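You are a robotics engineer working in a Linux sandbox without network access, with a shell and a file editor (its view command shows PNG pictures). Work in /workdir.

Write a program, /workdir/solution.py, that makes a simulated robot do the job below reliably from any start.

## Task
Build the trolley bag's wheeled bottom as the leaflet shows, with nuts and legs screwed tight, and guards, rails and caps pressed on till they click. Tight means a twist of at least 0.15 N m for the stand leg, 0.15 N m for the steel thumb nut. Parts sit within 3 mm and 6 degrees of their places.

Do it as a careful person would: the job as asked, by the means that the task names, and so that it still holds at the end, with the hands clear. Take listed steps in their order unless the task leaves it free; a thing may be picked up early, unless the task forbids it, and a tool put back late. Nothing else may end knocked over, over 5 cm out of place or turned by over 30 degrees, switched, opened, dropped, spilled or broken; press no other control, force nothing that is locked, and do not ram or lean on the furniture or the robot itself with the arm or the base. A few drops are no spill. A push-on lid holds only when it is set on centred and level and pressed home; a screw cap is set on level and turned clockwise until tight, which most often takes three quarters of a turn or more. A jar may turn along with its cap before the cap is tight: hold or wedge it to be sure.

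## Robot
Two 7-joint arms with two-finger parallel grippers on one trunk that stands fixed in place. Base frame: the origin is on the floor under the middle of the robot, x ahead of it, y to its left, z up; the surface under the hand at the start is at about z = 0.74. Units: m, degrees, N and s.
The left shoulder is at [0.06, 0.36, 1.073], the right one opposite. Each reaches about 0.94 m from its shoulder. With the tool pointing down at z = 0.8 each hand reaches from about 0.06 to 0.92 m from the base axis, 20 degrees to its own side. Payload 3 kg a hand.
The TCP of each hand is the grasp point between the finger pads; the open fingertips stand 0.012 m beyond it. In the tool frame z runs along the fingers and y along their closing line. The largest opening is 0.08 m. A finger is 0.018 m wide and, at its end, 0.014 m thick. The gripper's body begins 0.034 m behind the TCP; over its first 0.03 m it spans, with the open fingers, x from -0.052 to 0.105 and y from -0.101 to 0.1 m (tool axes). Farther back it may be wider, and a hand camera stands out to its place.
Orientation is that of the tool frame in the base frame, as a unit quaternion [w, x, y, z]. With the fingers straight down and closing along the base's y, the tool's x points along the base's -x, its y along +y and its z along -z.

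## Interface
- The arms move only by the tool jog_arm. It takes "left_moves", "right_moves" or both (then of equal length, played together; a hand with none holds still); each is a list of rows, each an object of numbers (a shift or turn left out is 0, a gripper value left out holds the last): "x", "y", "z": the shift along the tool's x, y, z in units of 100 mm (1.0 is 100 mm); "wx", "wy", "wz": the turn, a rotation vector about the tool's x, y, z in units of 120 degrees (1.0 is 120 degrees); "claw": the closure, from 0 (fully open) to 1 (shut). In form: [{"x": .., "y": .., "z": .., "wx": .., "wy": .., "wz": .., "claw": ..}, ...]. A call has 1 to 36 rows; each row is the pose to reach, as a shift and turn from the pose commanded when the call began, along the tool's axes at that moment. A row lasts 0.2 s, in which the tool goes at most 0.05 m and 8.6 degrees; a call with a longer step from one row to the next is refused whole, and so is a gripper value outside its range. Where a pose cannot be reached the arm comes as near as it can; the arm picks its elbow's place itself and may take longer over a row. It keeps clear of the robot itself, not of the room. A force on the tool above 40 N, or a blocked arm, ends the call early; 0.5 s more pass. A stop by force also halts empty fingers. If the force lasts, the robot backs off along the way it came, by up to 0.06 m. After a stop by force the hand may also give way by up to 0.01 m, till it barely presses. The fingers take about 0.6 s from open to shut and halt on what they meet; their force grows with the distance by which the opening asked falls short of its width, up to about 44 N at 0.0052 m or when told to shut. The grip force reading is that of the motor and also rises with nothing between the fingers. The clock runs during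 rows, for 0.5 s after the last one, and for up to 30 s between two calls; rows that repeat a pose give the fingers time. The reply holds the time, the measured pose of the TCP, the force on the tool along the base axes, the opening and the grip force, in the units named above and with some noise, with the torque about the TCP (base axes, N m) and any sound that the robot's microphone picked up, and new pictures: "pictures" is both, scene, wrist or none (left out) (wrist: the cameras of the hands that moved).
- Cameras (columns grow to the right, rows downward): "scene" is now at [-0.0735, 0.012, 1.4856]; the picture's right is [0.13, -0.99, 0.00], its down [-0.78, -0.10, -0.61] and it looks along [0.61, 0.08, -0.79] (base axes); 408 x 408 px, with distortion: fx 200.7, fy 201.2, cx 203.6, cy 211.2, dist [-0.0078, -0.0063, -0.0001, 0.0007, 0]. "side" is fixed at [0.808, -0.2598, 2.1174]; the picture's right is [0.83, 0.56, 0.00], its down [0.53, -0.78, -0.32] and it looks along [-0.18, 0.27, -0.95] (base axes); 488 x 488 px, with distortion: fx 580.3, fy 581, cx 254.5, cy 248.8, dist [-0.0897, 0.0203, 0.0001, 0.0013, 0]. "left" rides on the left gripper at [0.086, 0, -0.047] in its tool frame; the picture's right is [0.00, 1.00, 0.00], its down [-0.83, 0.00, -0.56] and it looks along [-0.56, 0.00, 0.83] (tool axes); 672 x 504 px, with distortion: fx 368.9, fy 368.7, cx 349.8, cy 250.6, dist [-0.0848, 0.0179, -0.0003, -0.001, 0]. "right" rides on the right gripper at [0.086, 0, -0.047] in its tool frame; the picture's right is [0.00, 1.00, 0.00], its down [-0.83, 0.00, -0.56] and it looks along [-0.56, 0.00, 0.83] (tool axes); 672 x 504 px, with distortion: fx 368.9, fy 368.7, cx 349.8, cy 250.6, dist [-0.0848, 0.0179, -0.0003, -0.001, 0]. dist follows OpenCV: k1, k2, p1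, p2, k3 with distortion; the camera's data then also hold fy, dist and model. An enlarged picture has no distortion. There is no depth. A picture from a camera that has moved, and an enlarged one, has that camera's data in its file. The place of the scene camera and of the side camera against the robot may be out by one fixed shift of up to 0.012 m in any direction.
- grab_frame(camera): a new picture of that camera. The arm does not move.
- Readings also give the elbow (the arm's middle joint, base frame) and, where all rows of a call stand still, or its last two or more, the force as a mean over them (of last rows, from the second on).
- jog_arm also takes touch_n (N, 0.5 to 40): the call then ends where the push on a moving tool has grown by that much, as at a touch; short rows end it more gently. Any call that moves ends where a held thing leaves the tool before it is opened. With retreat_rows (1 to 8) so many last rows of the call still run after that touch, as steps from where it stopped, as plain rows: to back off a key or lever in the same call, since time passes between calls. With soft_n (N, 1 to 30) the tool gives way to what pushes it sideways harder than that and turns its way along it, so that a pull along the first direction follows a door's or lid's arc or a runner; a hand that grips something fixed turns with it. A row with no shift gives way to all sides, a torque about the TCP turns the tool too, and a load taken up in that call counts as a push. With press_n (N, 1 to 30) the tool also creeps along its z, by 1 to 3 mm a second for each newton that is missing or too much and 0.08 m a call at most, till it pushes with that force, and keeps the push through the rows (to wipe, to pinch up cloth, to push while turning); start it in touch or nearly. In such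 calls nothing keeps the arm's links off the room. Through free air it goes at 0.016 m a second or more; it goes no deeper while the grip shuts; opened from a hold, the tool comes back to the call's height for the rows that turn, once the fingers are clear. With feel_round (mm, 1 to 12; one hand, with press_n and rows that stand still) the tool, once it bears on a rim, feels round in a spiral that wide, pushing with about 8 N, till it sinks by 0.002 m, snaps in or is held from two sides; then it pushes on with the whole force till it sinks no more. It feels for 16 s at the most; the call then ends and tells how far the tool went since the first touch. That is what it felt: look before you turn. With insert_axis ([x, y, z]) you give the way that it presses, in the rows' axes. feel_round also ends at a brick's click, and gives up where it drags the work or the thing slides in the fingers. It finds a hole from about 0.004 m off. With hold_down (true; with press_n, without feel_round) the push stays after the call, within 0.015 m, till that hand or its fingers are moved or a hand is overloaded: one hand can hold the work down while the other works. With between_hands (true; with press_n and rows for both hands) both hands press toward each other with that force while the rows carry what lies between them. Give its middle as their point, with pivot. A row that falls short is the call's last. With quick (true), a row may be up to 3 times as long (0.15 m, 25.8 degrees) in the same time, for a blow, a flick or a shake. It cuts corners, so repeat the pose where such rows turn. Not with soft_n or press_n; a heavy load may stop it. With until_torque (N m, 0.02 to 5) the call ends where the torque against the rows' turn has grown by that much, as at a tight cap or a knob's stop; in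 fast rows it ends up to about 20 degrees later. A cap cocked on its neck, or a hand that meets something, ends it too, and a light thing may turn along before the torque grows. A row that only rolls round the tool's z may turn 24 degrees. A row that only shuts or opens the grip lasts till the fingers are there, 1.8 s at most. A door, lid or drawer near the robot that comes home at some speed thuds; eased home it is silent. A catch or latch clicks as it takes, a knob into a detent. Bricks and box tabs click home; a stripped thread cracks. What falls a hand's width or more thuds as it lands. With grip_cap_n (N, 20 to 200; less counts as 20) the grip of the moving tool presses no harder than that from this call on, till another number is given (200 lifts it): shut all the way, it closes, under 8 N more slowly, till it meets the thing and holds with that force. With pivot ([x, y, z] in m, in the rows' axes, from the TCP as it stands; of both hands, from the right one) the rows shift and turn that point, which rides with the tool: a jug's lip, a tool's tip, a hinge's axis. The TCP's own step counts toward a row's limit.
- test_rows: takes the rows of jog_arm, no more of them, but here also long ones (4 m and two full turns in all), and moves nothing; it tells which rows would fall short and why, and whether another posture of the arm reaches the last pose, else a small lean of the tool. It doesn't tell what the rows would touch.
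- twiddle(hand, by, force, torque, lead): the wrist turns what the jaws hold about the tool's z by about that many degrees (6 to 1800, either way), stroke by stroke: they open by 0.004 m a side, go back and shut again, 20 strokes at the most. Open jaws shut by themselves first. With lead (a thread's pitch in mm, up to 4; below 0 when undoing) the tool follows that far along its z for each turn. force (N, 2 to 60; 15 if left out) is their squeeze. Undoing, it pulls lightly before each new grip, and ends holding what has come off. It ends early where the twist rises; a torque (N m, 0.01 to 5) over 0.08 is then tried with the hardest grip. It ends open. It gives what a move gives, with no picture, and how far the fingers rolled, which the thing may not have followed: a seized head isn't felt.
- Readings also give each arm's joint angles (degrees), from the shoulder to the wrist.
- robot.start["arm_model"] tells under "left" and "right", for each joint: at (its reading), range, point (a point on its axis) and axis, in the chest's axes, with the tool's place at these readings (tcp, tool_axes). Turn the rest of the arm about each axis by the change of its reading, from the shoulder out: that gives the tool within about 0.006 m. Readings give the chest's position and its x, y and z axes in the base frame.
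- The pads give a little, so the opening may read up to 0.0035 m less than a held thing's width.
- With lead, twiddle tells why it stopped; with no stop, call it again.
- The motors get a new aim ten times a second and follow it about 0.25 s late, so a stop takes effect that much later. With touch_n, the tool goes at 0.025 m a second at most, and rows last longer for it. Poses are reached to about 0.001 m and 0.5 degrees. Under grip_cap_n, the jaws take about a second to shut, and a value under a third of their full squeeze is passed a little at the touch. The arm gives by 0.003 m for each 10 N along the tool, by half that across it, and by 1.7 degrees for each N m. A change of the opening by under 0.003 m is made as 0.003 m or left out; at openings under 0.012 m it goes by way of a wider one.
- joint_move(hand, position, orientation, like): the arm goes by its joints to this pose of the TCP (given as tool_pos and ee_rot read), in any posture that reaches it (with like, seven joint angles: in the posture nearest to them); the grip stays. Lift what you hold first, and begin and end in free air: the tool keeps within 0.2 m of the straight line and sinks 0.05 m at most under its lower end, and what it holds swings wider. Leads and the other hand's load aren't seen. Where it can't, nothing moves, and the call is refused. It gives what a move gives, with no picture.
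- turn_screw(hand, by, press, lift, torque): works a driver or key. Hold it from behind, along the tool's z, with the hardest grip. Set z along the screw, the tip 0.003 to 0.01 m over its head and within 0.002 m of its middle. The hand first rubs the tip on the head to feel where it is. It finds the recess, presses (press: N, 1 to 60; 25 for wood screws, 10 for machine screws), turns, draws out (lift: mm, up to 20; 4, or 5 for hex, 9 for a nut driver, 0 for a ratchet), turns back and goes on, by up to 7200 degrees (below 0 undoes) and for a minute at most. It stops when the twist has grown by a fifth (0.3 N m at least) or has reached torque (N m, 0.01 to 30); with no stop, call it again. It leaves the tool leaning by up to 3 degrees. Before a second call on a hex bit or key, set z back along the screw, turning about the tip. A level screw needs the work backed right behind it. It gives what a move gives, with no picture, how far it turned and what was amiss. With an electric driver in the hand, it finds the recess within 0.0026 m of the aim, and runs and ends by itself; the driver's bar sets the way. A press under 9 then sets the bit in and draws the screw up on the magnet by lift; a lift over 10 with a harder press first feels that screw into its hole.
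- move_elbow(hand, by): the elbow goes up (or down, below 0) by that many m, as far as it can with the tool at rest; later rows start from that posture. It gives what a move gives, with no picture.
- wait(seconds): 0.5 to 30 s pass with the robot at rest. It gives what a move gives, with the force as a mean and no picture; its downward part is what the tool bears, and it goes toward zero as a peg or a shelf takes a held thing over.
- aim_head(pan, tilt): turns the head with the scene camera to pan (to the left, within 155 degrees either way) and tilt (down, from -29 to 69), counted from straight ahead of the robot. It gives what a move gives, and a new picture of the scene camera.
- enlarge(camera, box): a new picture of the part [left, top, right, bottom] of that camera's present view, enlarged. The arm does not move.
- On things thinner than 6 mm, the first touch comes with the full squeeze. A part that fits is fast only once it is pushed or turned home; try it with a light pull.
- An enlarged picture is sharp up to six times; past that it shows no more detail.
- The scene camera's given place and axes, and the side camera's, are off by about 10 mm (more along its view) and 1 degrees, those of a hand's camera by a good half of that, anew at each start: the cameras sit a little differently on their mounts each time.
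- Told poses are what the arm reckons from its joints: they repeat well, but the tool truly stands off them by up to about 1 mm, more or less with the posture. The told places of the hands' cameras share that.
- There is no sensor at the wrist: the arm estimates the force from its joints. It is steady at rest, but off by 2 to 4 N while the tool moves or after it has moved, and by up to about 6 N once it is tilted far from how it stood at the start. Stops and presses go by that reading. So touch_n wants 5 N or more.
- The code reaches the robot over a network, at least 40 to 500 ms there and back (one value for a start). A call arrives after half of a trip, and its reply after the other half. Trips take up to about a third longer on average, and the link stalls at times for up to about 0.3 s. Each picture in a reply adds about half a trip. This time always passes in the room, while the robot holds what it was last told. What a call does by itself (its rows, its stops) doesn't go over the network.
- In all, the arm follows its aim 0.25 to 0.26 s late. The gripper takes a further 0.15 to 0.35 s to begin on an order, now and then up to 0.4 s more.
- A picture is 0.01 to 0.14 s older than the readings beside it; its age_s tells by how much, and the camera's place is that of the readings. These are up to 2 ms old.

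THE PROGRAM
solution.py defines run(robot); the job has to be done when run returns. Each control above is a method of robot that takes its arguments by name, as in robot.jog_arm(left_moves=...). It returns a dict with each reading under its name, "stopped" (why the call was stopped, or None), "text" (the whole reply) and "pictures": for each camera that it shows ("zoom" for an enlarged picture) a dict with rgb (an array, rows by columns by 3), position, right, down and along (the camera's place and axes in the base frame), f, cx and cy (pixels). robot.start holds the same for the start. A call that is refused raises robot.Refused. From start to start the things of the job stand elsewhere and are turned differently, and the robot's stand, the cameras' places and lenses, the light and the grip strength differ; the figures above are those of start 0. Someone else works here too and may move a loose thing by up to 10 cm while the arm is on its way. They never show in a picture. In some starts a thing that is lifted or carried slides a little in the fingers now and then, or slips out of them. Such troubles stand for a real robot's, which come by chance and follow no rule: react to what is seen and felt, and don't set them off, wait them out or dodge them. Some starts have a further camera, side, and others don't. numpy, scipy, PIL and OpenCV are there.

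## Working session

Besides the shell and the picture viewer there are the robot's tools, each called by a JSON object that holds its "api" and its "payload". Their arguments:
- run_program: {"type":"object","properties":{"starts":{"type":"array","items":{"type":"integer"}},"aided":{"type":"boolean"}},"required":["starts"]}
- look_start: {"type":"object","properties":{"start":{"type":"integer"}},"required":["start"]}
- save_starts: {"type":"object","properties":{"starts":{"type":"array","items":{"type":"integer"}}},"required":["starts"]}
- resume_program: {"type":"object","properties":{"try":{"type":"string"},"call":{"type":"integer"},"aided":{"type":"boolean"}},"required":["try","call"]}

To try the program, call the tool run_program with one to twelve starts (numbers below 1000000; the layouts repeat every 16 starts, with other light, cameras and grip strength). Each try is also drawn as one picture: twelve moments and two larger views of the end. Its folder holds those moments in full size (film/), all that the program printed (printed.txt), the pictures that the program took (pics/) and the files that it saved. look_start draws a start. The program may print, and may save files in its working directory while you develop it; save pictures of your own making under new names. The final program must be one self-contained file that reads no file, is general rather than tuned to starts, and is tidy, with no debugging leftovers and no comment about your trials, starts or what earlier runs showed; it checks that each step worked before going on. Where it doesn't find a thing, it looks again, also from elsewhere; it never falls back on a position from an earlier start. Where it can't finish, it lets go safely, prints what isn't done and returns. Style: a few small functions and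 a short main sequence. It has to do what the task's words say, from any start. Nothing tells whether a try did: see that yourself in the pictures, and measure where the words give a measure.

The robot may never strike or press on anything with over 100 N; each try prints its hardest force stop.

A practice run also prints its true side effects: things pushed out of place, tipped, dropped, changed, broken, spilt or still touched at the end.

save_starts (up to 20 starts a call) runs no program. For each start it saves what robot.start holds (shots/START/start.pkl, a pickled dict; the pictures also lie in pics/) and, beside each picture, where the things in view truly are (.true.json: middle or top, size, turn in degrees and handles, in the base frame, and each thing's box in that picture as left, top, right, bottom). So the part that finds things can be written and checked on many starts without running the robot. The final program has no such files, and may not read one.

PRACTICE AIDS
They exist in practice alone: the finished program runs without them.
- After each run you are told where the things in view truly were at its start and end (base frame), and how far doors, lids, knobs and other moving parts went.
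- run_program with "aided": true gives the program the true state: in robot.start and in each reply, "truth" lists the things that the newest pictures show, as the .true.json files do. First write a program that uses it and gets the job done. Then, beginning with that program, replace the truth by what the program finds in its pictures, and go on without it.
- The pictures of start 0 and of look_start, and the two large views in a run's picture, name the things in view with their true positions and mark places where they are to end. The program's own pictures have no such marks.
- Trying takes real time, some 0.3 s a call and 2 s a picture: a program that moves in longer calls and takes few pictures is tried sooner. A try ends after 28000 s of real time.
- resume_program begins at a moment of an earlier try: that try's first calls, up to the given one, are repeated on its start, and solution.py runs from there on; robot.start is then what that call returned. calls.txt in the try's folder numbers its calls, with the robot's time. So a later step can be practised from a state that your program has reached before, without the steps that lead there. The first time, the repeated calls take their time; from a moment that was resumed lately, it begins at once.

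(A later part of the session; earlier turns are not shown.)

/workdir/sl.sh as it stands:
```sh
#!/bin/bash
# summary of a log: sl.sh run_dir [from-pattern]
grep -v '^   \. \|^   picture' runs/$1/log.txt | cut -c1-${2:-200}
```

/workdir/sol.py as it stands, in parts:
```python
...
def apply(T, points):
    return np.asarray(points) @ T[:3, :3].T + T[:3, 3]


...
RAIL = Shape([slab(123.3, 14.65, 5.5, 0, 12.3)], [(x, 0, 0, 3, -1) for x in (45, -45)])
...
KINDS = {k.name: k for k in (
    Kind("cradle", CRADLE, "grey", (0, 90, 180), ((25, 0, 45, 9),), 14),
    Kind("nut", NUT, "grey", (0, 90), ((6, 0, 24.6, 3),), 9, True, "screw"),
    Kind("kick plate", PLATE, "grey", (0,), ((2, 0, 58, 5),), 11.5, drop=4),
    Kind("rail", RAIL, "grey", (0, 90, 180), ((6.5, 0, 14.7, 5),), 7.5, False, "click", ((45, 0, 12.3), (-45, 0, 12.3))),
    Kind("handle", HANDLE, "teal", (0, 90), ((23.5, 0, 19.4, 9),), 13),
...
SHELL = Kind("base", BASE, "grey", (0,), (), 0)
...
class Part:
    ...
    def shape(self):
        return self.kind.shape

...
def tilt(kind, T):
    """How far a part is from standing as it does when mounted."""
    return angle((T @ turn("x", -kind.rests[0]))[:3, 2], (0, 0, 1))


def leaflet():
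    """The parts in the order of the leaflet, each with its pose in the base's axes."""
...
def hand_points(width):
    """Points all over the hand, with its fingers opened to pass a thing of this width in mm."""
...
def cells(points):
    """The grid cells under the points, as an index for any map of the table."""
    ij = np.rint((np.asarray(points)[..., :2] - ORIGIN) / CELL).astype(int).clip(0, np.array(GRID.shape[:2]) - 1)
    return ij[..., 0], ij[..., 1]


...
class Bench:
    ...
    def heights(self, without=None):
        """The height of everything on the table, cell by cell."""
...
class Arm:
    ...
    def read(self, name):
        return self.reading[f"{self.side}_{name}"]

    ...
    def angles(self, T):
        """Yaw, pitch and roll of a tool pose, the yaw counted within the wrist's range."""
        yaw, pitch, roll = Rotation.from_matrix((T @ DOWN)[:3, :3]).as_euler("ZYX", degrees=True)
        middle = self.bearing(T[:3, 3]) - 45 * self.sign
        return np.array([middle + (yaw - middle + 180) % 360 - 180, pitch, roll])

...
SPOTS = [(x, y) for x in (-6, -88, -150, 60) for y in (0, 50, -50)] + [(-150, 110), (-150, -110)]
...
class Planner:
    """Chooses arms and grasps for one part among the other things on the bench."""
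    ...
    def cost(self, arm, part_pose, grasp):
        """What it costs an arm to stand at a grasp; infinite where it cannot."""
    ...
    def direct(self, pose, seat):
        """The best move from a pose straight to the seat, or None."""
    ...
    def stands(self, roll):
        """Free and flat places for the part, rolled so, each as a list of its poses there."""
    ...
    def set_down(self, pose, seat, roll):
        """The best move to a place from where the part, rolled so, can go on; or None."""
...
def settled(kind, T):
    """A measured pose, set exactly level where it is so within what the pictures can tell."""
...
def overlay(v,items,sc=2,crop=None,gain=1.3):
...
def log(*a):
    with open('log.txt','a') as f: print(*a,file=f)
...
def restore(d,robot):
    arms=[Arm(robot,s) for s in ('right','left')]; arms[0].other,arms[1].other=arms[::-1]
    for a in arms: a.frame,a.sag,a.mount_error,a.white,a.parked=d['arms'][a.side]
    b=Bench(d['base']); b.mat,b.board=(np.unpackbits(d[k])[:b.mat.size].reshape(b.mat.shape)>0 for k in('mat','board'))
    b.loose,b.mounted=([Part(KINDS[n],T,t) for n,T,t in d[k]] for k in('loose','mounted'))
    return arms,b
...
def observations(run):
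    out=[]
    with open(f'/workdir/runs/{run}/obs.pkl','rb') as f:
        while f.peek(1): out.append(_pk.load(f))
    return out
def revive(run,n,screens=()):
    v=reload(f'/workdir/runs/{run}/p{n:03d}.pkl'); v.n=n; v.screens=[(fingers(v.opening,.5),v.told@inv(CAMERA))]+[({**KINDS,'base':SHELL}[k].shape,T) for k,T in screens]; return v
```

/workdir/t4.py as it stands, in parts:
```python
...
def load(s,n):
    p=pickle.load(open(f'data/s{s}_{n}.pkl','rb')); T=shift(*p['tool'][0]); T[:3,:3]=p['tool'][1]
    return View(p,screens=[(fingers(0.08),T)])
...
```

```bash
cd /workdir && cat t18.py; ./sl.sh 018_start0 170 | sed -n '/STATE 14 /,/STATE 16 /p'; grep -n "picture" runs/018_start0/log.txt | grep leg
```

```text
from sol import *
import pickle
class R: start={}
d=pickle.load(open('runs/015_start0/state_6.pkl','rb')); arms,b=restore(d,R)
part=[p for p in b.loose if p.kind.name=='kick plate'][0]; part.pose=settled(part.kind,part.pose)
P=Planner(arms,b,part); seat=b.base@leaflet()[6].pose
print(len(list(P.picks(part.pose))))
for g in grasps(part.kind)[::4]:
  for T,name in ((part.pose,'pick'),(shift(z=.004)@seat,'seat')):
    for s in spins(part.kind):
        tool=T@s@g.tool; pts=apply(tool,hand_points(g.width)); c=pts[:,2]-P.heights[cells(pts)]; i=c.argmin()
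        print(name,arms[0].angles(tool).round(),round(c[i]*1e3,1),(hand_points(g.width)[i]*1e3).round(),(pts[i]*1e3).round(),end=' | ')
  print()
h=b.heights(); im=cv2.applyColorMap(((h-TABLE)*2000).clip(0,255).astype(np.uint8),cv2.COLORMAP_JET)[100:620,200:950]
vs=[reload(f'runs/014_start0/p{n:03d}.pkl') for n in (6,7,13,14)]
ims=[cv2.resize(v.rgb[...,::-1],None,fx=.75,fy=.75) for v in vs]
cv2.imwrite('v/a.png',np.vstack([np.hstack(ims[:2]),np.hstack(ims[2:]),cv2.resize(im,(1008,699))[200:]]))
STATE 14 1451.6
measure leg [516.8 308.6 761.4] 94.0 94.0 [0.65, 0.57]
TROUBLE leg there is no way to take the leg
base [ 0.1  0.7 -0.3  0.1  0.   0. ] [   0.83 1123.55]
[('rail', 0.62, 101), ('wheel', 0.62, 0), ('guard', 0.75, 0), ('guard', 0.78, 1), ('wheel', 0.56, 3), ('leg', 0.56, 1), ('rail', 0.5, 5), ('leg', 0.6, 93)]
measure leg [445.4 334.1 773.2] 0.0 0.5 [0.61, 0.57]
plan left True 1.5 [-10.  -0.   0.] [57.  0.  0.] [503. 239. 776.] 150
measure leg [445.3 334.  773.3] 0.0 0.3 [0.61, 0.57, 0.56]
taken -2.1 [-0.2 -0.5  0.3  0.2  0.1  0.3]
hover held [ 0.4  0.1 -0.2  0.1 -0.2 -0. ] [  0.41 644.08]
base [ 0.3 -0.3  0.1  0.   0.   0.1] [  0.8  449.07]
lowered [-0.3  0.1  5. ]
twists [0.52] left 0.02
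base [-4.1 -2.1 -0.1 -0.   0.  -2.1] [  0.83 427.36]
check leg [-0.2 -0.5 -0.1 -0.4  0.3  0.1] [  0.48 720.16]
STATE 15 1618.0
measure leg [516.9 308.7 761.1] 94.0 94.0 [0.62, 0.56]
TROUBLE leg there is no way to take the leg
base [-0.6 -0.1 -0.3  0.1  0.  -0.1] [   0.85 1028.01]
[('rail', 0.62, 101), ('wheel', 0.62, 2), ('guard', 0.77, 0), ('guard', 0.79, 1), ('wheel', 0.58, 2), ('leg', 0.56, 94)]
measure leg [516.9 308.7 760.9] 94.0 94.0 [0.6, 0.55]
TROUBLE leg there is no way to take the leg
base [ 0.5 -0.3 -0.2  0.1  0.   0. ] [   0.85 1042.35]
[('guard', 0.77, 11), ('wheel', 0.72, 3), ('leg', 0.72, 92), ('rail', 0.55, 141), ('guard', 0.83, 0), ('wheel', 0.72, 1)]
measure leg [516.9 308.6 761.2] 94.0 94.0 [0.62, 0.56]
TROUBLE leg there is no way to take the leg
GIVING UP
STATE 16 1744.6
820:   picture 101 inspect leg
822:   picture 102 inspect leg
852:   picture 112 inspect leg
854:   picture 113 inspect leg
858:   picture 114 over leg
869:   picture 115 hover leg
909:   picture 116 check leg
915:   picture 117 inspect leg
917:   picture 118 inspect leg
947:   picture 128 inspect leg
949:   picture 129 inspect leg
983:   picture 141 inspect leg
985:   picture 142 inspect leg
```

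```bash
cd /workdir && cat > ov.py <<'E'
# ov.py RUN what name [n-th ...] : overlays of recorded observations
from sol import *
import sys
run,name=sys.argv[1:3]; want=[int(a) for a in sys.argv[3:]]
ims=[]; done=set()
for what,nm,pose,vs in observations(run)[::-1]:
    if nm!=name: continue
    for n,s in vs:
        if n in want and n not in done:
            done.add(n); v=revive(run,n,s); im=overlay(v,[({**KINDS,'base':SHELL}[nm].shape,pose)],sc=3,crop=60,gain=2.0); k=min(530/im.shape[1],450/im.shape[0]); im=cv2.resize(im,None,fx=k,fy=k)
            im=np.pad(im,((0,452-im.shape[0]),(0,532-im.shape[1]),(0,0))); cv2.putText(im,f'{n} {what}',(4,14),0,.5,(0,255,0)); ims.append((n,im))
ims=[i for _,i in sorted(ims,key=lambda t:t[0])]
while len(ims)%3: ims.append(ims[0]*0)
cv2.imwrite('v/a.png',np.vstack([np.hstack(ims[k:k+3]) for k in range(0,len(ims),3)]))
E
python3 ov.py 018_start0 leg 101 102 113 114 115 116
```

```text
(no output)
```

View /workdir/v/a.png

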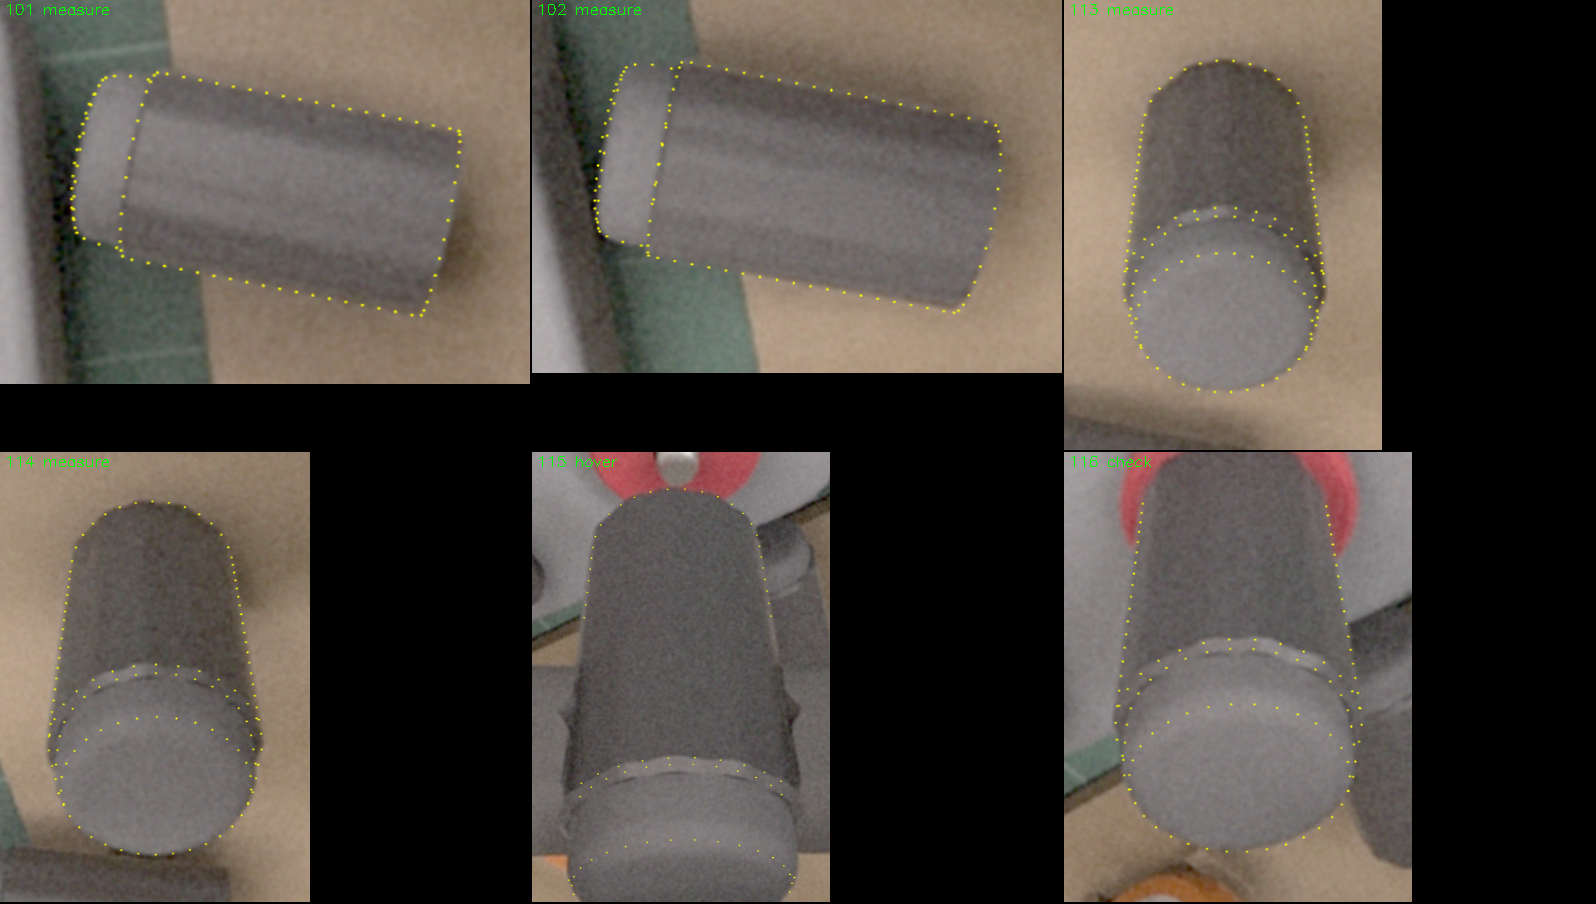

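```bash
cd /workdir && cat > t22.py <<'E'
from sol import *
import pickle,time
class R: start={}
for run,st in (('018_start0',15),('018_start6',14),('018_start8',14),('018_start13',14)):
  d=pickle.load(open(f'runs/{run}/state_{st}.pkl','rb')); arms,b=restore(d,R)
  for part in [p for p in b.loose if p.kind.name=='leg']:
    part.pose=settled(part.kind,part.pose); t=time.time()
    P=Planner(arms,b,part); seat=b.base@leaflet()[st].pose
    picks=list(P.picks(part.pose))
    print(run,(part.middle*1e3).round(),part.pose[:3,2].round(2),len(picks),sorted({(p.arm.side[0],round(np.degrees(np.arctan2(p.grasp.tool[0,2],-p.grasp.tool[2,2])))) for p in picks}))
    print([len(s) for s in P.stands(0)], P.set_down(part.pose,seat,0) is not None, time.time()-t)
E
python3 t22.py
```

```text
018_start0 [517. 309. 762.] [-0.29 -0.95 -0.07] 16 [('l', -118), ('l', -110), ('l', 110), ('l', 118)]
[24, 24, 24, 0, 0, 0, 24, 24, 24, 0, 0, 0, 24, 24] False 1.2977402210235596
018_start6 [614. 343. 762.] [ 0.58 -0.81 -0.1 ] 21 [('l', 62), ('l', 70), ('l', 90), ('l', 110), ('l', 118), ('l', 128)]
[24, 24, 24, 24, 0, 0, 0, 0, 24, 0, 0, 0, 24, 24] False 1.2470216751098633
018_start6 [753. 429. 761.] [ 0.34 -0.94 -0.09] 31 [('l', -144), ('l', -136), ('l', -128), ('l', -118), ('l', -110), ('l', -90), ('l', 90), ('l', 110), ('l', 118)]
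[24, 24, 24, 24, 0, 0, 0, 0, 24, 0, 0, 0, 24, 24] False 0.9640014171600342
018_start8 [485. 292. 760.] [ 0.35 -0.94 -0.03] 19 [('l', 52), ('l', 62), ('l', 70), ('l', 90), ('l', 110), ('l', 118), ('r', -90)]
[24, 24, 24, 0, 0, 0, 24, 24, 24, 0, 0, 0, 24, 24] False 1.4085509777069092
018_start8 [555. 308. 760.] [ 0.5  -0.87 -0.03] 14 [('l', 70), ('l', 90), ('l', 110), ('l', 118)]
[24, 24, 24, 0, 0, 0, 24, 24, 24, 0, 0, 0, 24, 24] False 1.2049000263214111
018_start13 [533. 206. 762.] [-0.97 -0.22 -0.09] 76 [('l', -118), ('l', -110), ('l', -90), ('l', -70), ('l', -62), ('l', 44), ('l', 52), ('l', 62), ('l', 70), ('l', 90), ('l', 110), ('l', 118), ('r', -110), ('r', -90), ('r', -70), ('r', -62), ('r', 44), ('r', 52), ('r', 62), ('r', 70), ('r', 90), ('r', 110)]
[24, 24, 24, 0, 0, 0, 24, 24, 24, 0, 0, 0, 24, 24] True 4.456057786941528
018_start13 [589. 200. 760.] [ 0.97  0.22 -0.02] 36 [('l', -118), ('l', -110), ('l', -90), ('l', 90), ('l', 110), ('l', 118), ('r', -118), ('r', -110), ('r', -90), ('r', 90), ('r', 110), ('r', 118)]
[24, 24, 24, 0, 0, 0, 24, 24, 24, 0, 0, 0, 24, 24] False 1.2491438388824463
```

```bash
cd /workdir && cat > t22.py <<'E'
from sol import *
import pickle,time
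class R: start={}
for run,st in (('018_start6',14),('018_start8',14)):
  d=pickle.load(open(f'runs/{run}/state_{st}.pkl','rb')); arms,b=restore(d,R)
  for part in [p for p in b.loose if p.kind.name=='leg'][:1]:
    part.pose=settled(part.kind,part.pose); t=time.time()
    P=Planner(arms,b,part); seat=b.base@leaflet()[st].pose
    picks=list(P.picks(part.pose)); L=lambda p:round(np.degrees(np.arctan2(p.grasp.tool[0,2],-p.grasp.tool[2,2])))
    pk=[p for p in picks if L(p)==62][0]
    for spot,poses in zip(SPOTS,P.stands(0)):
        if not poses: continue
        print(spot,[round(P.cost(pk.arm,T,pk.grasp),1) for T in poses], P.direct(poses[0],seat) is not None)
    T=poses[0]; tool=T@pk.grasp.tool; pts=apply(tool,hand_points(pk.grasp.width)); c=pts[:,2]-P.heights[cells(pts)]; i=c.argmin(); print(c[i],hand_points(pk.grasp.width)[i], pk.arm.angles(tool))
E
python3 t22.py
```

```text
(-6, 0) [inf, inf, inf, inf, inf, inf, inf, inf, inf, inf, inf, inf, inf, inf, inf, inf, inf, inf, inf, inf, inf, inf, inf, inf] True
(-6, 50) [inf, inf, inf, inf, inf, inf, inf, inf, inf, inf, inf, inf, inf, inf, inf, inf, inf, inf, inf, inf, inf, inf, inf, inf] True
(-6, -50) [inf, inf, inf, inf, inf, inf, inf, inf, inf, inf, inf, inf, inf, inf, inf, inf, inf, inf, inf, inf, inf, inf, inf, inf] True
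(-88, 0) [inf, inf, inf, inf, inf, inf, inf, inf, inf, inf, inf, inf, inf, inf, inf, inf, inf, inf, inf, inf, inf, inf, inf, inf] True
(-150, -50) [inf, inf, inf, inf, inf, inf, inf, inf, inf, inf, inf, inf, inf, inf, inf, inf, inf, inf, inf, inf, inf, inf, inf, inf] True
(-150, 110) [inf, inf, inf, inf, inf, inf, inf, inf, inf, inf, inf, inf, inf, inf, inf, inf, inf, inf, inf, inf, inf, inf, inf, inf] True
(-150, -110) [inf, inf, inf, inf, inf, inf, inf, inf, inf, inf, inf, inf, inf, inf, inf, inf, inf, inf, inf, inf, inf, inf, inf, inf] True
-0.03447634720111192 [ 0.108 -0.024 -0.049] [  0. -62.   0.]
(-6, 0) [inf, inf, inf, inf, inf, inf, inf, inf, inf, inf, inf, inf, inf, inf, inf, inf, inf, inf, inf, inf, inf, inf, inf, inf] True
(-6, 50) [inf, inf, inf, inf, inf, inf, inf, inf, inf, inf, inf, inf, inf, inf, inf, inf, inf, inf, inf, inf, inf, inf, inf, inf] True
(-6, -50) [inf, inf, inf, inf, inf, inf, inf, inf, inf, inf, inf, inf, inf, inf, inf, inf, inf, inf, inf, inf, inf, inf, inf, inf] True
(-150, 0) [inf, inf, inf, inf, inf, inf, inf, inf, inf, inf, inf, inf, inf, inf, inf, inf, inf, inf, inf, inf, inf, inf, inf, inf] True
(-150, 50) [inf, inf, inf, inf, inf, inf, inf, inf, inf, inf, inf, inf, inf, inf, inf, inf, inf, inf, inf, inf, inf, inf, inf, inf] True
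(-150, -50) [inf, inf, inf, inf, inf, inf, inf, inf, inf, inf, inf, inf, inf, inf, inf, inf, inf, inf, inf, inf, inf, inf, inf, inf] True
(-150, 110) [inf, inf, inf, inf, inf, inf, inf, inf, inf, inf, inf, inf, inf, inf, inf, inf, inf, inf, inf, inf, inf, inf, inf, inf] True
(-150, -110) [inf, inf, inf, inf, inf, inf, inf, inf, inf, inf, inf, inf, inf, inf, inf, inf, inf, inf, inf, inf, inf, inf, inf, inf] True
-0.03400687563832594 [ 0.108 -0.024 -0.049] [  0. -62.   0.]
```

```bash
cd /workdir && grep -n "picture" runs/018_start8/log.txt | grep "hover nut\|check nut" | awk '{print $3,$4}' | tr '\n' ';'; grep -n "picture" runs/018_start0/log.txt | grep "hover nut\|check nut\|over nut" | awk '{print $3,$4}' | tr '\n' ';'; grep -B3 -A1 "^base" runs/018_start0/log.txt | grep "^base" | awk '{print $(NF-1),$NF}' | tr '\n' ';'
```

```text
33 hover;37 hover;38 check;42 hover;43 check;57 hover;58 hover;59 hover;75 hover;76 hover;77 hover;92 hover;93 check;108 hover;29 over;30 hover;31 check;34 over;35 hover;47 over;48 hover;49 check;52 over;53 hover;54 check;57 over;58 hover;59 check;0.87 452.82];0.88 750.55];376.6 ];0.89 678.78];0.77 838.54];0.3 746.54];0.33 1204.95];0.86 1289.98];1218.4 ];1105.4 ];0.82 916.03];0.85 890.71];0.84 1212.13];0.9 1091.11];0.89 404.66];0.82 937.36];0.79 694.16];0.78 723.74];0.82 791.65];0.83 763.34];0.95 404.38];0.87 631.95];483.6 ];0.94 459.17];0.88 1030.98];0.87 1025.18];0.77 695.04];0.78 687.19];0.81 639.97];0.83 834.13];0.83 1123.55];0.8 449.07];0.83 427.36];0.85 1028.01];0.85 1042.35];0.79 596.34];0.82 409.11];0.89 354.82];0.88 419.22];0.83 280.91];0.84 201.79];0.88 257.61];0.88 216.59];
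```

```bash
cd /workdir && python3 ov.py 018_start0 nut 30 31 35 49 52 53 && cp v/a.png v/b.png && python3 ov.py 018_start0 base 31 35 48 && python3 -c "
import cv2,numpy as np
cv2.imwrite('v/a.png',np.vstack([cv2.imread('v/b.png'),cv2.imread('v/a.png')]))"; sed -n '/STATE 2 /,/TROUBLE/p' runs/018_start0/log.txt | grep -v "^   \." | cut -c1-150
```

```text
STATE 2 123.3
   picture 26 inspect nut
   picture 27 inspect nut
measure nut [ 423.7 -245.8  752.6] 0.0 6.8 [0.68, 0.6]
plan left True 4.4 [-62.  -0.   0.] [30. -0.  0.] [663. 230. 773.] 60
   picture 28 inspect nut
   picture 29 over nut
measure nut [ 422.5 -245.7  753.5] 0.0 0.7 [0.6, 0.67]
taken -0.1 [ 0.1 -0.4  0.3  0.3 -0.   0. ]
   picture 30 hover nut
hover held [-0.4  0.   0.4  0.1 -0.6  0. ] [  0.61 512.1 ]
base [ 0.2 -0.3  0.1  0.   0.1  0.1] [  0.77 838.54]
lowered [-0.5 -0.2  6.9]
twists [-0.07  0.33] left -0.04
   picture 31 check nut
base [-3.7 -2.3 -0.5  0.  -0.   0.7] [  0.3  746.54]
check nut [-0.3 -0.9 -1.4  0.4 -0.6  0. ] [  0.5  479.21]
STATE 3 311.7
   picture 32 inspect nut
   picture 33 inspect nut
measure nut [ 711.2 -262.2  753.6] 0.0 2.1 [0.66, 0.67]
plan right True 5.2 [ 14. -12.   0.] [ 30. -12.   0.] [563. 230. 773.] 45
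   picture 34 over nut
measure nut [ 711.2 -262.3  753.6] 0.0 1.2 [0.65, 0.69, 0.61]
taken -0.5 [ 0.5 -0.2  0.3  0.2  0.1 -0.1]
   picture 35 hover nut
hover held [-2.7  0.   0.8  0.1 -1.1 -0. ] [  0.72 381.85]
base [-3.7 -0.  -0.8  0.1  0.1 -1.2] [   0.33 1204.95]
lowered [ 0.4  0.4 -0.2]
TROUBLE nut the base has moved
```

View /workdir/v/a.png

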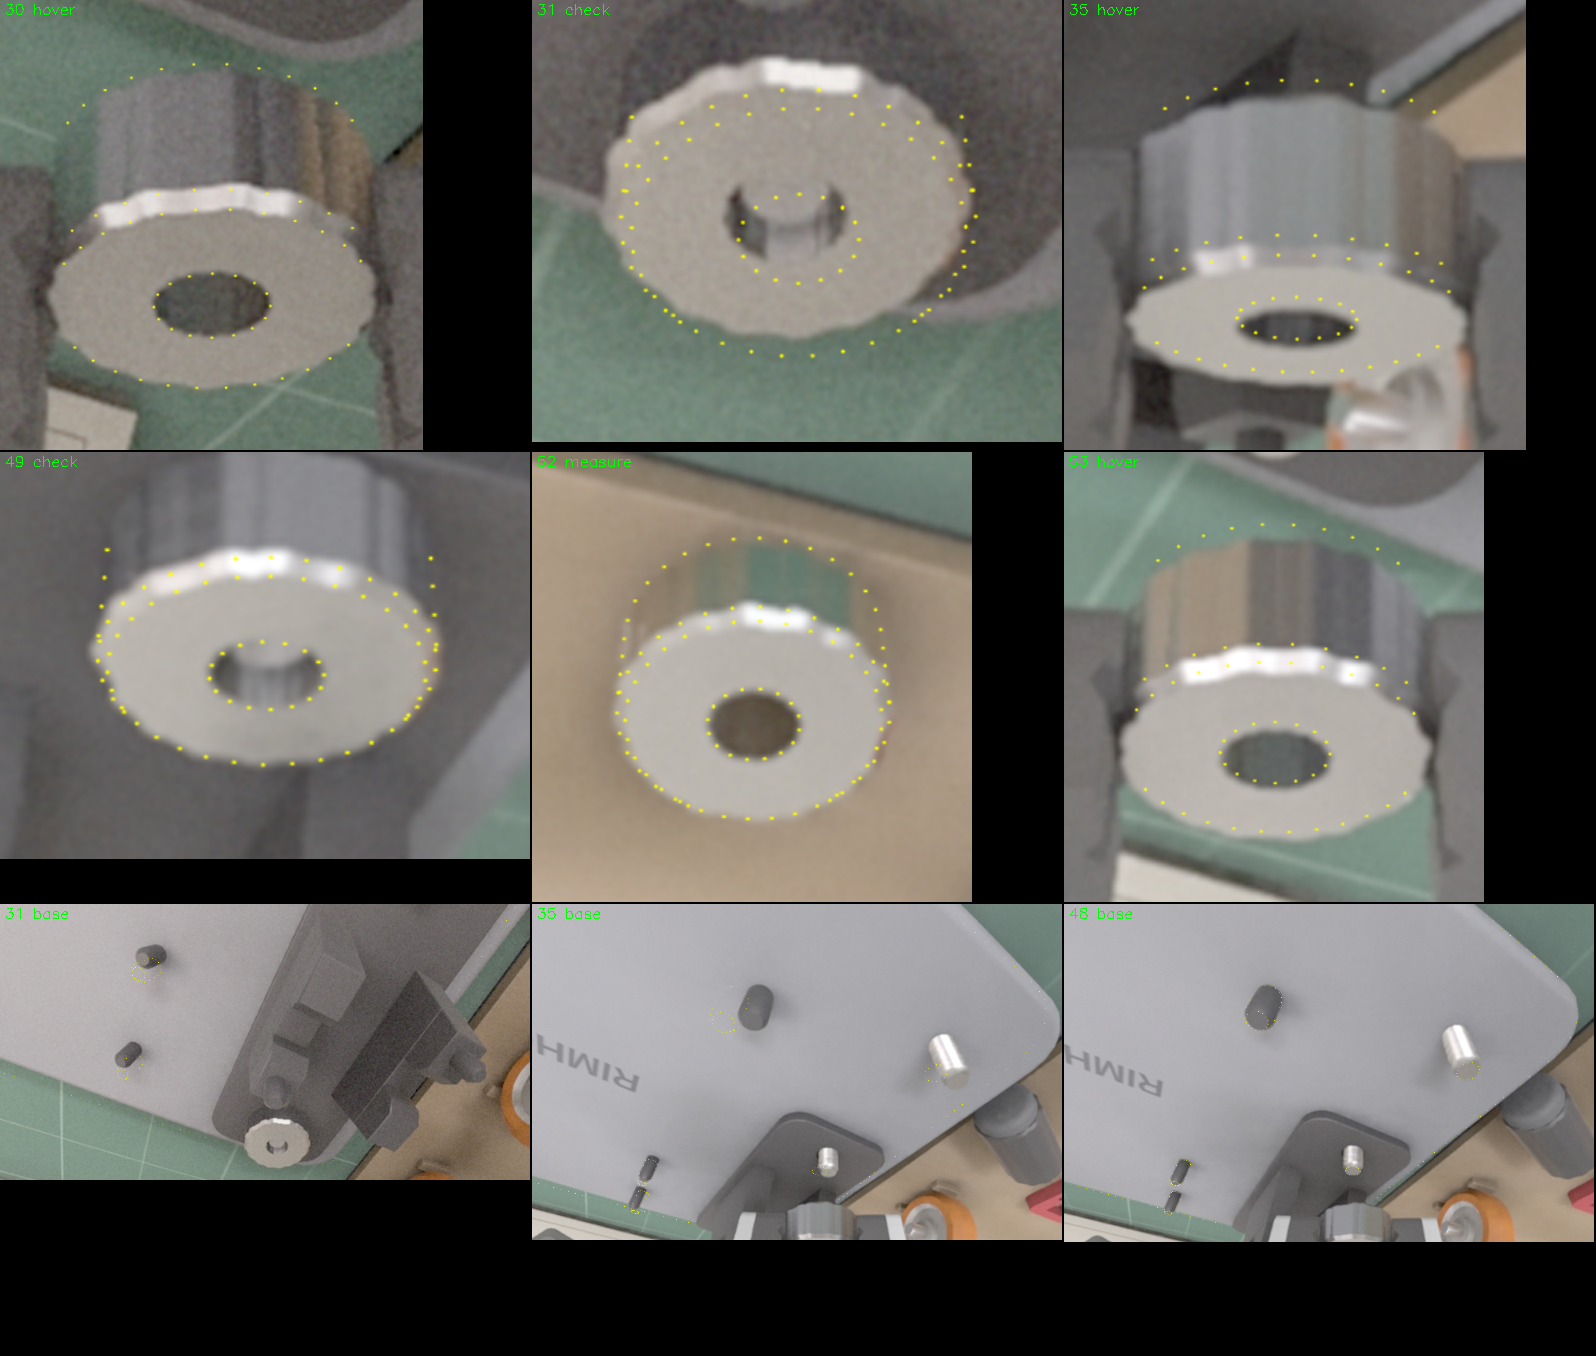

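```bash
cd /workdir && cat > tw.py <<'E'
import sys,re
for run in sys.argv[1:]:
    L=open(f'runs/{run}/log.txt').read().split('\n')
    for i,l in enumerate(L):
        if l.startswith('twists'):
            n=len(re.findall(r'-?\d+\.\d*',l.split('left')[0]))
            rows=[x for x in L[i-n-3:i-1]]
            P=[re.search(r'\] (-?[\d.]+) ([\d.]+)( |$)',x) for x in rows]
            print(run[4:],rows[0].split()[1],'T',' '.join('%3d'%round(float(p[1])*100) for p in P),'| W',' '.join('%d'%(round(float(p[2])*1e4)%100) for p in P))
        if l.startswith('check nut') or l.startswith('check leg'): print('     ',L[i-1][:60],l[:60])
E
python3 tw.py 018_start0 018_start6 018_start8 018_start13
```

```text
start0 306.4 T  14   5  -4  36 | W 35 35 35 38
      base [-3.7 -2.3 -0.5  0.  -0.   0.7] [  0.3  746.54] check nut [-0.3 -0.9 -1.4  0.4 -0.6  0. ] [  0.5  479.21]
start0 579.6 T  -2   0  10  15  -3  10  17   7  -2  20  10  20   1   3   6   7 | W 45 45 45 45 45 45 45 45 45 45 45 45 45 45 45 45
start0 641.2 T  14  11  11  11  19   3  15  20  17   1   5 -14  13  10  11  23 | W 41 41 41 41 41 41 41 41 41 41 41 41 41 41 41 41
start0 719.6 T  -6 -14  15   2  -6  25 | W 41 41 38 38 35 35
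      base [-0.2  0.3 -0.3  0.1  0.1 -0.3] [   0.84 1105.4 ] check nut [-0.3 -0.   0.1  0.3 -0.3  0. ] [  0.71 399.84]
start0 850.2 T   6   7   4  14  15   2   4  10  11   2  -6  10   8  -7   3   6 | W 45 45 45 45 45 45 45 45 45 45 45 45 45 45 45 45
start0 952.3 T   6   3  33 | W 35 35 35
      base [ 0.2 -0.1  0.6  0.1 -0.   0. ] [  0.85 890.71] check nut [-0.3 -0.1  0.5  0.1 -0.3 -0. ] [  0.71 379.63]
start0 1178.4 T  -1   0  29  38 | W 41 41 41 41
      base [ 1.3 -0.3  0.5 -0.   0.  -0.2] [   0.9  1091.11] check nut [-0.2 -0.   0.5  0.1 -0.4 -0. ] [  0.69 424.1 ]
start0 1613.1 T  -3 -10  43 | W 52 52 52
      base [-4.1 -2.1 -0.1 -0.   0.  -2.1] [  0.83 427.36] check leg [-0.2 -0.5 -0.1 -0.4  0.3  0.1] [  0.48 720.16]
start6 327.5 T   7  15  25  13  13   1  11   5  -8   9  21  46 | W 42 42 42 42 42 42 40 38 35 35 35 35
      base [-1.9  1.1  0.3  0.1 -0.  -0.8] [  0.78 686.8 ] check nut [-0.2  0.1  0.2  0.2 -0.2 -0. ] [  0.68 478.63]
start6 546.2 T  17  26  23   9   9  -3   5  22  37 | W 42 42 42 40 38 38 35 35 35
      base [0.4 0.8 0.1 0.1 0.1 0.8] [   0.88 1118.09] check nut [-0.2 -0.1  0.4  0.2 -0.2 -0. ] [  0.66 481.04]
start6 812.7 T  12  13   7   8   8  -2   1   1  12  14  19   7  19  12   1  -6 | W 38 38 38 38 38 38 38 38 38 38 38 38 38 38 38 38
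start6 903.4 T  -7  28  33  19  17  13  10   8  24  28  42 | W 42 42 42 42 40 38 35 35 35 35 35
      base [ 0.2  0.9  0.3  0.  -0.  -0.4] [  0.88 957.19] check nut [-0.3  0.   0.2  0.  -0.2  0. ] [  0.7  473.87]
start8 255.6 T  -9  -9  -1  10 -14  -7   0   9  -7   4   6 -16   4   2  -4   3 | W 44 44 44 44 44 44 44 44 44 44 44 44 44 44 44 44
start8 382.6 T  -6  -7   4  -4 -11  10  -1   5 -14   7  -5 -11   1  -3   5   5 | W 41 41 41 41 41 41 41 41 41 41 41 41 41 41 41 41
start8 410.8 T   3  -1   7   1 -13 -12   0   6  31 | W 44 44 44 41 39 37 35 33 35
      base [-0.8 -1.3  0.6 -0.  -0.   0.5] [  0.87 711.29] check nut [-0.2 -0.   0.6 -0.1 -0.3  0. ] [  0.7  422.12]
start8 466.9 T  -7  -9 -16 -27 -24 -16 -12   4  -3  -7   8   3 -12  -2   3 -18 | W 44 44 44 44 44 44 41 41 41 41 41 41 41 41 41 41
start8 503.2 T -24 -22 -13 -12 -16 -22 -19  -4  -6 -18 -24 -21  -5  -2   4 | W 37 37 37 37 37 37 37 37 37 37 37 37 37 37 37
      base [ 0.6  0.5  0.4  0.1  0.  -0.1] [   0.87 1056.91] check nut [-0.  -0.4 -4.5  0.2  0.  -0. ] [  0.33 340.21]
start8 864.0 T  -5  -5 -20  -1 -12  -6   9  -9   9   1   3  -2 -30 -11 -35 -13 | W 41 41 41 41 41 41 41 41 41 37 37 37 37 37 37 37
start8 957.8 T  -5  -5  -3  -2  -4   3  15  -9  -6  -3  14   5 -25 -23 -14  -8 | W 46 46 46 46 46 46 46 46 46 46 46 46 46 46 46 46
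start8 994.5 T  -5  -6  -4 -21 -18 -24 -22 -25  -8  -9   1 -10 -21 -21 -24 -23 | W 44 44 44 44 44 44 44 44 44 44 44 44 44 44 44 44
start8 1068.1 T -12 -26 -21   4  15  17  29 | W 39 37 37 35 33 35 35
      base [ 0.   0.   0.9  0.  -0.  -0.1] [  0.9  828.92] check nut [-0.1  0.1  0.4  0.  -0.2 -0. ] [  0.76 382.14]
start13 318.8 T   8   8  22  19  25 | W 44 44 44 44 44
      base [ 0.3  1.4  0.1  0.  -0.  -0.3] [  0.83 783.14] check nut [-0.3 -0.2  0.2 -0.1 -0.   0. ] [  0.62 478.45]
start13 443.4 T   0   0  -3   4   2  -8  -8  -2  -3  -1   3   5   4  -3  -5   2 | W 44 44 44 44 44 44 44 44 44 44 44 44 44 44 44 44
start13 495.5 T  -6  -8 -14  -6  -3   2  -6  -4   6  -4   3   2  -1   0  -3  -4 | W 41 41 41 41 41 41 41 41 41 41 41 41 41 38 38 38
start13 669.7 T -11 -14   5   3   0  -1   1   2  -1  -3   1  -5   2   0  -2  -8 | W 0 0 0 0 0 0 0 0 0 0 0 0 0 0 0 0
start13 1032.4 T   3 -10  15  34 | W 34 34 34 38
      base [ 0.4 -0.6  0.7 -0.  -0.  -0.2] [  0.87 775.45] check nut [-0.4 -0.2  1.   0.  -0.2  0. ] [  0.65 532.32]
start13 1218.2 T   9  10  20   8  11  22  18  26  33  25  19  28  15  17  15   8 | W 38 38 38 38 38 38 38 41 41 41 44 44 44 44 44 41
start13 1247.0 T  -3  -6   9  10   4   3  24 | W 44 44 41 38 38 38 34
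      base [-0.5  0.7  0.5 -0.1 -0.  -0.1] [  0.9  900.73] check nut [-0.5 -0.1  0.9  0.1 -0.2  0. ] [  0.7  523.13]
start13 1996.3 T  23  23  32  30  13  16  17  13  22  27  29  15  16  23  22  19 | W 57 57 57 57 57 57 57 57 57 57 57 57 57 57 57 57
start13 2066.8 T   4  18  44  51 | W 57 57 54 54
      base [-0.6 -0.4  0.1 -0.   0.2  0.2] [  0.77 574.79] check leg [-0.2  0.3  0.   0.3  0.5  0. ] [  0.59 662.07]
```

```bash
cd /workdir && cat > dl.sh <<'E'
#!/bin/bash
# dl.sh RUN from_time to_time : detailed log
awk -v a=$2 -v b=$3 '$1=="."{t=$2} t>=a&&t<=b' runs/$1/log.txt | sed 's/the commanded pose.*//; s/stopped in row/STOP/; s/(\(right\|left\) hand): //; s/by as much as was asked.*//' | cut -c1-${4:-190}
E
chmod +x dl.sh; grep -n -B16 "come off" runs/018_start8/log.txt | sed 's/the commanded pose.*//' | cut -c1-200; grep "picture 109\|picture 11[0-9]" runs/018_start8/log.txt | tr '\n' ' '; grep -B8 "stopped on its way" runs/018_start6/log.txt runs/018_start13/log.txt | cut -c22-260
```

```text
791-   . 1158.2 r 1  [ 649.7 -360.7  774.1] [90.8  0.   0. ] [-1.8, -0.4, -0.7] -0.08 0.0237 stops so far: 6, the hardest at 45 N
792-   . 1162.0 r 11  [616.2 -41.3 818.4] [30.   0.1 -0.2] [-0.6, -0.1, 0.0] 0.08 0.0237 stops so far: 6, the hardest at 45 N
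793-   picture 108 hover nut
794-hover held [-2.4 -0.1  0.7 -0.  -1.1  0. ] [  0.77 433.55]
795-base [-0.3  0.   0.3 -0.  -0.   0.1] [   0.86 1153.63]
796-   . 1163.8 r 1  [613.6 -41.5 801.3] [30.5  0.8  0.2] [-0.6, 1.2, 0.2] -0.03 0.0237 stops so far: 6, the hardest at 45 N
797-   . 1164.6 r 1  [613.4 -41.3 800.1] [30.5  0.8  0.2] [-0.9, 1.1, 0.0] 0.07 0.0237 stops so far: 6, the hardest at 45 N
798-   . 1165.4 r 1  [613.4 -42.5 799.9] [30.5  0.7  0.3] [-0.7, 1.2, 0.1] 0.1 0.0237 stops so far: 6, the hardest at 45 N
799-   . 1167.1 r 11 {'touch_n': 7} [613.8 -42.3 796.4] [30.5  0.8  0.2] [-0.3, 0.0, 1.7] -0.07 0.0237 stops so far: 6, the hardest at 45 N stopped in row 6 (right hand): the force on the tool changed
800-lowered [ 0.3 -0.3  7.9]
801-   . 1169.5 r 9 {'until_torque': 0.3} [613.5 -42.7 796.4] [-29.3   0.4  -0.6] [-0.7, 1.0, 0.6] 0.08 0.0237 stops so far: 6, the hardest at 45 N
802-   . 1171.0 r 1  [613.6 -42.7 796.4] [-29.8   0.4  -0.6] [-1.6, 0.1, 1.0] 0.0 0.0309 stops so far: 6, the hardest at 45 N
803-   . 1173.2 r 8  [613.6 -42.4 791.4] [30.9  1.   0.2] [-0.2, 0.6, 1.5] 0.0 0.0309 stops so far: 6, the hardest at 45 N
804-   . 1174.6 r 1  [613.8 -41.9 791.5] [30.6  1.   0.2] [-0.4, 2.1, 1.4] 0.06 0.0069 stops so far: 6, the hardest at 45 N
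805-   . 1175.8 r 1  [613.8 -41.9 791.5] [30.6  1.   0.2] [0.1, 1.2, 1.7] 0.05 0.0149 stops so far: 6, the hardest at 45 N
806-   . 1176.6 r 1  [613.9 -42.1 826.3] [30.6  1.   0.2] [-0.1, 1.3, 0.9] 0.07 0.0149 stops so far: 6, the hardest at 45 N
807:TROUBLE nut a part has come off its thread
   picture 109 base again    picture 110 survey    picture 111 survey    picture 112 survey    picture 113 survey    picture 114 survey    picture 115 survey    picture 116 survey    picture 117 survey    picture 118 survey    picture 119 survey xt-   . 1524.0 l 1  [579.3 583.8 778. ] [42.7  0.  -0.4] [2.1, -0.4, 0.7] 0.02 0.043
xt-   . 1526.0 l 7 {'touch_n': 9} [579.3 583.4 753.5] [42.2 -0.3  0. ] [1.9, 1.5, 0.0] 0.07 0.043
xt-   . 1527.7 l 1  [579.4 583.6 753.7] [42.2  0.   0.3] [1.3, 0.0, -0.2] 0.09 0.0341
xt-taken -1.9 [ 0.   0.1 -0.2  0.   0.3 -0.3]
xt-   . 1528.7 l 1  [579.  583.5 772.6] [42.2  0.1  0.1] [1.3, -1.1, 0.3] 0.03 0.0341
xt-   . 1530.6 l 16  [597.7 437.5 828.6] [23.5 -0.2  0.5] [1.5, -0.4, 1.5] 0.02 0.0 stopped in row 6 (left hand): the held thing left the tool; the commanded pose is now the measured one
xt-   . 1531.6 l 1  [597.8 437.8 828.6] [23.5 -0.2  0.4] [1.3, 1.2, 1.1] -0.01 0.0079
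xt-   . 1532.6 l 1  [597.6 436.7 864.4] [23.5 -0.2  0.4] [-0.1, 0.1, -0.4] 0.11 0.0079
xt:TROUBLE collar the left arm was stopped on its way

txt-   picture 88 survey
txt-   . 1394.1 l 5  [ 560.   290.3 1031.1] [-7.8 24.9  0.1] [0.4, 0.2, -0.2] 0.08 0.0799
txt-   picture 89 survey
txt-   . 1397.0 l 8  [ 534.2   22.7 1030.6] [-35.4  25.   -0.1] [0.9, 1.4, -0.7] 0.12 0.0799
txt-   picture 90 survey
txt-[('rail', 0.65, 6), ('rail', 0.61, 31), ('handle', 0.79, 1), ('rail', 0.92, 0), ('guard', 0.86, 2), ('guard', 0.9, 0), ('collar', 0.76, 1), ('wheel', 0.71, 1), ('collar', 0.73, 14), ('wheel', 0.68, 2), ('leg', 0.78, 96), ('leg', 0.75, 
txt-   . 1409.9 l 14  [ 358.2  559.5 1001.2] [20.4  0.1 -0.1] [0.7, 0.1, -1.0] 0.15 0.0799
txt-   . 1414.1 r 17  [ 915.2 -319.   917.7] [  2.9 -18.    0.2] [-1.4, 0.6, 0.2] -0.06 0.0799 stops so far: 1, the hardest at 40 N stopped in row 17 (right hand): the force on the tool passed its limit at 40 N (the readings are from after
txt:TROUBLE rail the right arm was stopped on its way
```

```bash
cd /workdir && cat > t23.py <<'E'
from sol import *
import pickle
class R: start={}
for run in ('018_start0','018_start6','018_start8','018_start13'):
  seen=set()
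  for st in range(20):
    d=pickle.load(open(f'runs/{run}/state_{st}.pkl','rb'))
    for n,T,t in d['loose']:
        if n=='rail':
            m=tuple((apply(T,RAIL.middle)*100).round().astype(int))
            if m not in seen: seen.add(m); print(run,st,n,(apply(T,RAIL.middle)*1e3).round(),round(t,2),round(tilt(KINDS[n],T)))
E
python3 t23.py; ./sl.sh 018_start13 130 | sed -n '/STATE 7 /,/STATE 9 /p'; grep "picture \(8[0-9]\|9[0-9]\) " runs/018_start13/log.txt | tr '\n' ' '
```

```text
018_start0 0 rail [ 617. -163.  755.] 0.92 3
018_start0 0 rail [ 576. -134.  753.] 0.75 5
018_start0 8 rail [ 616. -163.  755.] 0.93 0
018_start0 15 rail [904. 323. 747.] 0.62 101
018_start0 15 rail [473. 113. 774.] 0.5 5
018_start0 16 rail [800. -76. 747.] 0.55 141
018_start6 0 rail [ 774. -133.  755.] 0.91 1
018_start6 0 rail [ 724. -134.  757.] 0.7 14
018_start6 5 rail [ 775. -134.  753.] 0.9 1
018_start6 5 rail [ 727. -133.  755.] 0.85 2
018_start6 7 rail [ 727. -133.  755.] 0.86 3
018_start6 7 rail [965.   2. 745.] 0.54 2
018_start6 8 rail [965.   3. 745.] 0.55 2
018_start6 8 rail [572. 123. 750.] 0.82 89
018_start6 9 rail [572. 128. 742.] 0.79 9
018_start6 15 rail [973.   3. 747.] 0.57 15
018_start8 0 rail [ 626. -187.  753.] 0.8 7
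018_start8 0 rail [ 674. -184.  756.] 0.73 1
018_start8 4 rail [ 673. -185.  755.] 0.91 2
018_start8 4 rail [ 625. -186.  758.] 0.88 1
018_start8 5 rail [ 626. -184.  755.] 0.94 1
018_start8 6 rail [ 626. -184.  755.] 0.76 6
018_start8 12 rail [532.  67. 774.] 0.51 4
018_start8 15 rail [532.  47. 774.] 0.42 3
018_start8 16 rail [532.  43. 774.] 0.42 4
018_start13 0 rail [ 674. -284.  755.] 0.94 2
018_start13 0 rail [ 624. -284.  757.] 0.65 92
018_start13 4 rail [ 962. -319.  746.] 0.65 6
018_start13 4 rail [ 626. -282.  753.] 0.78 2
018_start13 4 rail [ 675. -283.  753.] 0.92 1
018_start13 9 rail [ 837. -254.  749.] 0.59 96
018_start13 11 rail [ 838. -266.  746.] 0.62 31
018_start13 11 rail [537.  -5. 774.] 0.56 8
018_start13 12 rail [538.   2. 774.] 0.47 9
018_start13 16 rail [536. -34. 774.] 0.5 2
018_start13 18 rail [ 838. -264.  746.] 0.62 30
STATE 7 1287.9
measure rail [ 674.1 -283.5  755.3] 0.0 0.4 [0.74, 0.95]
plan right True 1.2 [90. -0.  0.] [87. -0.  0.] [716. -22. 772.] 0
measure rail [ 674.  -283.7  755.6] 0.0 0.2 [0.75, 0.91, 0.84]
taken -0.5 [ 1.1  0.3  0.2  0.1 -0.2  0.2]
hover held [-0.4 -0.1 -0.  -0.2 -0.3  0.1] [  0.8  837.82]
base [ 0.2 -0.4  0.8 -0.1 -0.2 -0. ] [  0.84 814.7 ]
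lowered [-1.  -1.7  7.5]
felt [-0.6 -2.9  2.8]
pressed 15 False [-0.6 -2.9  2.6]
pressed 22 True [-1.  -2.7  1.6]
base [-0.6 -1.3  0.8 -0.1 -0.1 -0.4] [  0.83 592.15]
check rail [-0.1  0.2  1.7 -0.1 -0.4  0.3] [  0.9  899.12]
STATE 8 1346.9
measure rail [ 624.8 -283.8  757.1] 88.6 88.6 [0.63, 0.67]
TROUBLE rail there is no way to take the rail
base [-0.   0.1  0.2  0.   0.1  0. ] [   0.9  1215.37]
[('rail', 0.65, 6), ('rail', 0.61, 31), ('handle', 0.79, 1), ('rail', 0.92, 0), ('guard', 0.86, 2), ('guard', 0.9, 0), ('collar', 
TROUBLE rail the right arm was stopped on its way
base [ 0.  -0.2  0.2  0.   0.1 -0. ] [   0.9  1215.79]
[('rail', 0.71, 8), ('handle', 0.77, 1), ('rail', 0.79, 2), ('rail', 0.61, 31), ('cap', 0.86, 2), ('collar', 0.83, 1), ('cap', 0.8
measure rail [ 837.3 -253.9  749.4] 96.0 96.0 [0.58, 0.5]
TROUBLE rail there is no way to take the rail
GIVING UP
STATE 9 1488.0
   picture 80 inspect rail    picture 81 inspect rail    picture 82 base again    picture 83 survey    picture 84 survey    picture 85 survey    picture 86 survey    picture 87 survey    picture 88 survey    picture 89 survey    picture 90 survey    picture 91 base again    picture 92 survey    picture 93 survey    picture 94 survey    picture 95 survey    picture 96 survey    picture 97 survey    picture 98 survey    picture 99 survey 
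```

```bash
cd /workdir && cat > t24.py <<'E'
from sol import *
import pickle
R='018_start13'
d=pickle.load(open(f'runs/{R}/state_9.pkl','rb')); d4=pickle.load(open(f'runs/{R}/state_8.pkl','rb'))
items=[(RAIL,T,n) for n,T,t in d['loose']+d4['loose'] if n=='rail']
ims=[overlay(revive(R,n),items,sc=1) for n in (80,81,84,85)]
R='018_start0'; d=pickle.load(open(f'runs/{R}/state_15.pkl','rb')); items=[(RAIL,T,n) for n,T,t in d['loose'] if n=='rail']
ims+=[overlay(revive(R,n),items,sc=1) for n in (105,107)]
cv2.imwrite('v/a.png',np.vstack([np.hstack(ims[k:k+2]) for k in (0,2,4)]))
E
python3 t24.py
```

```text
(no output)
```

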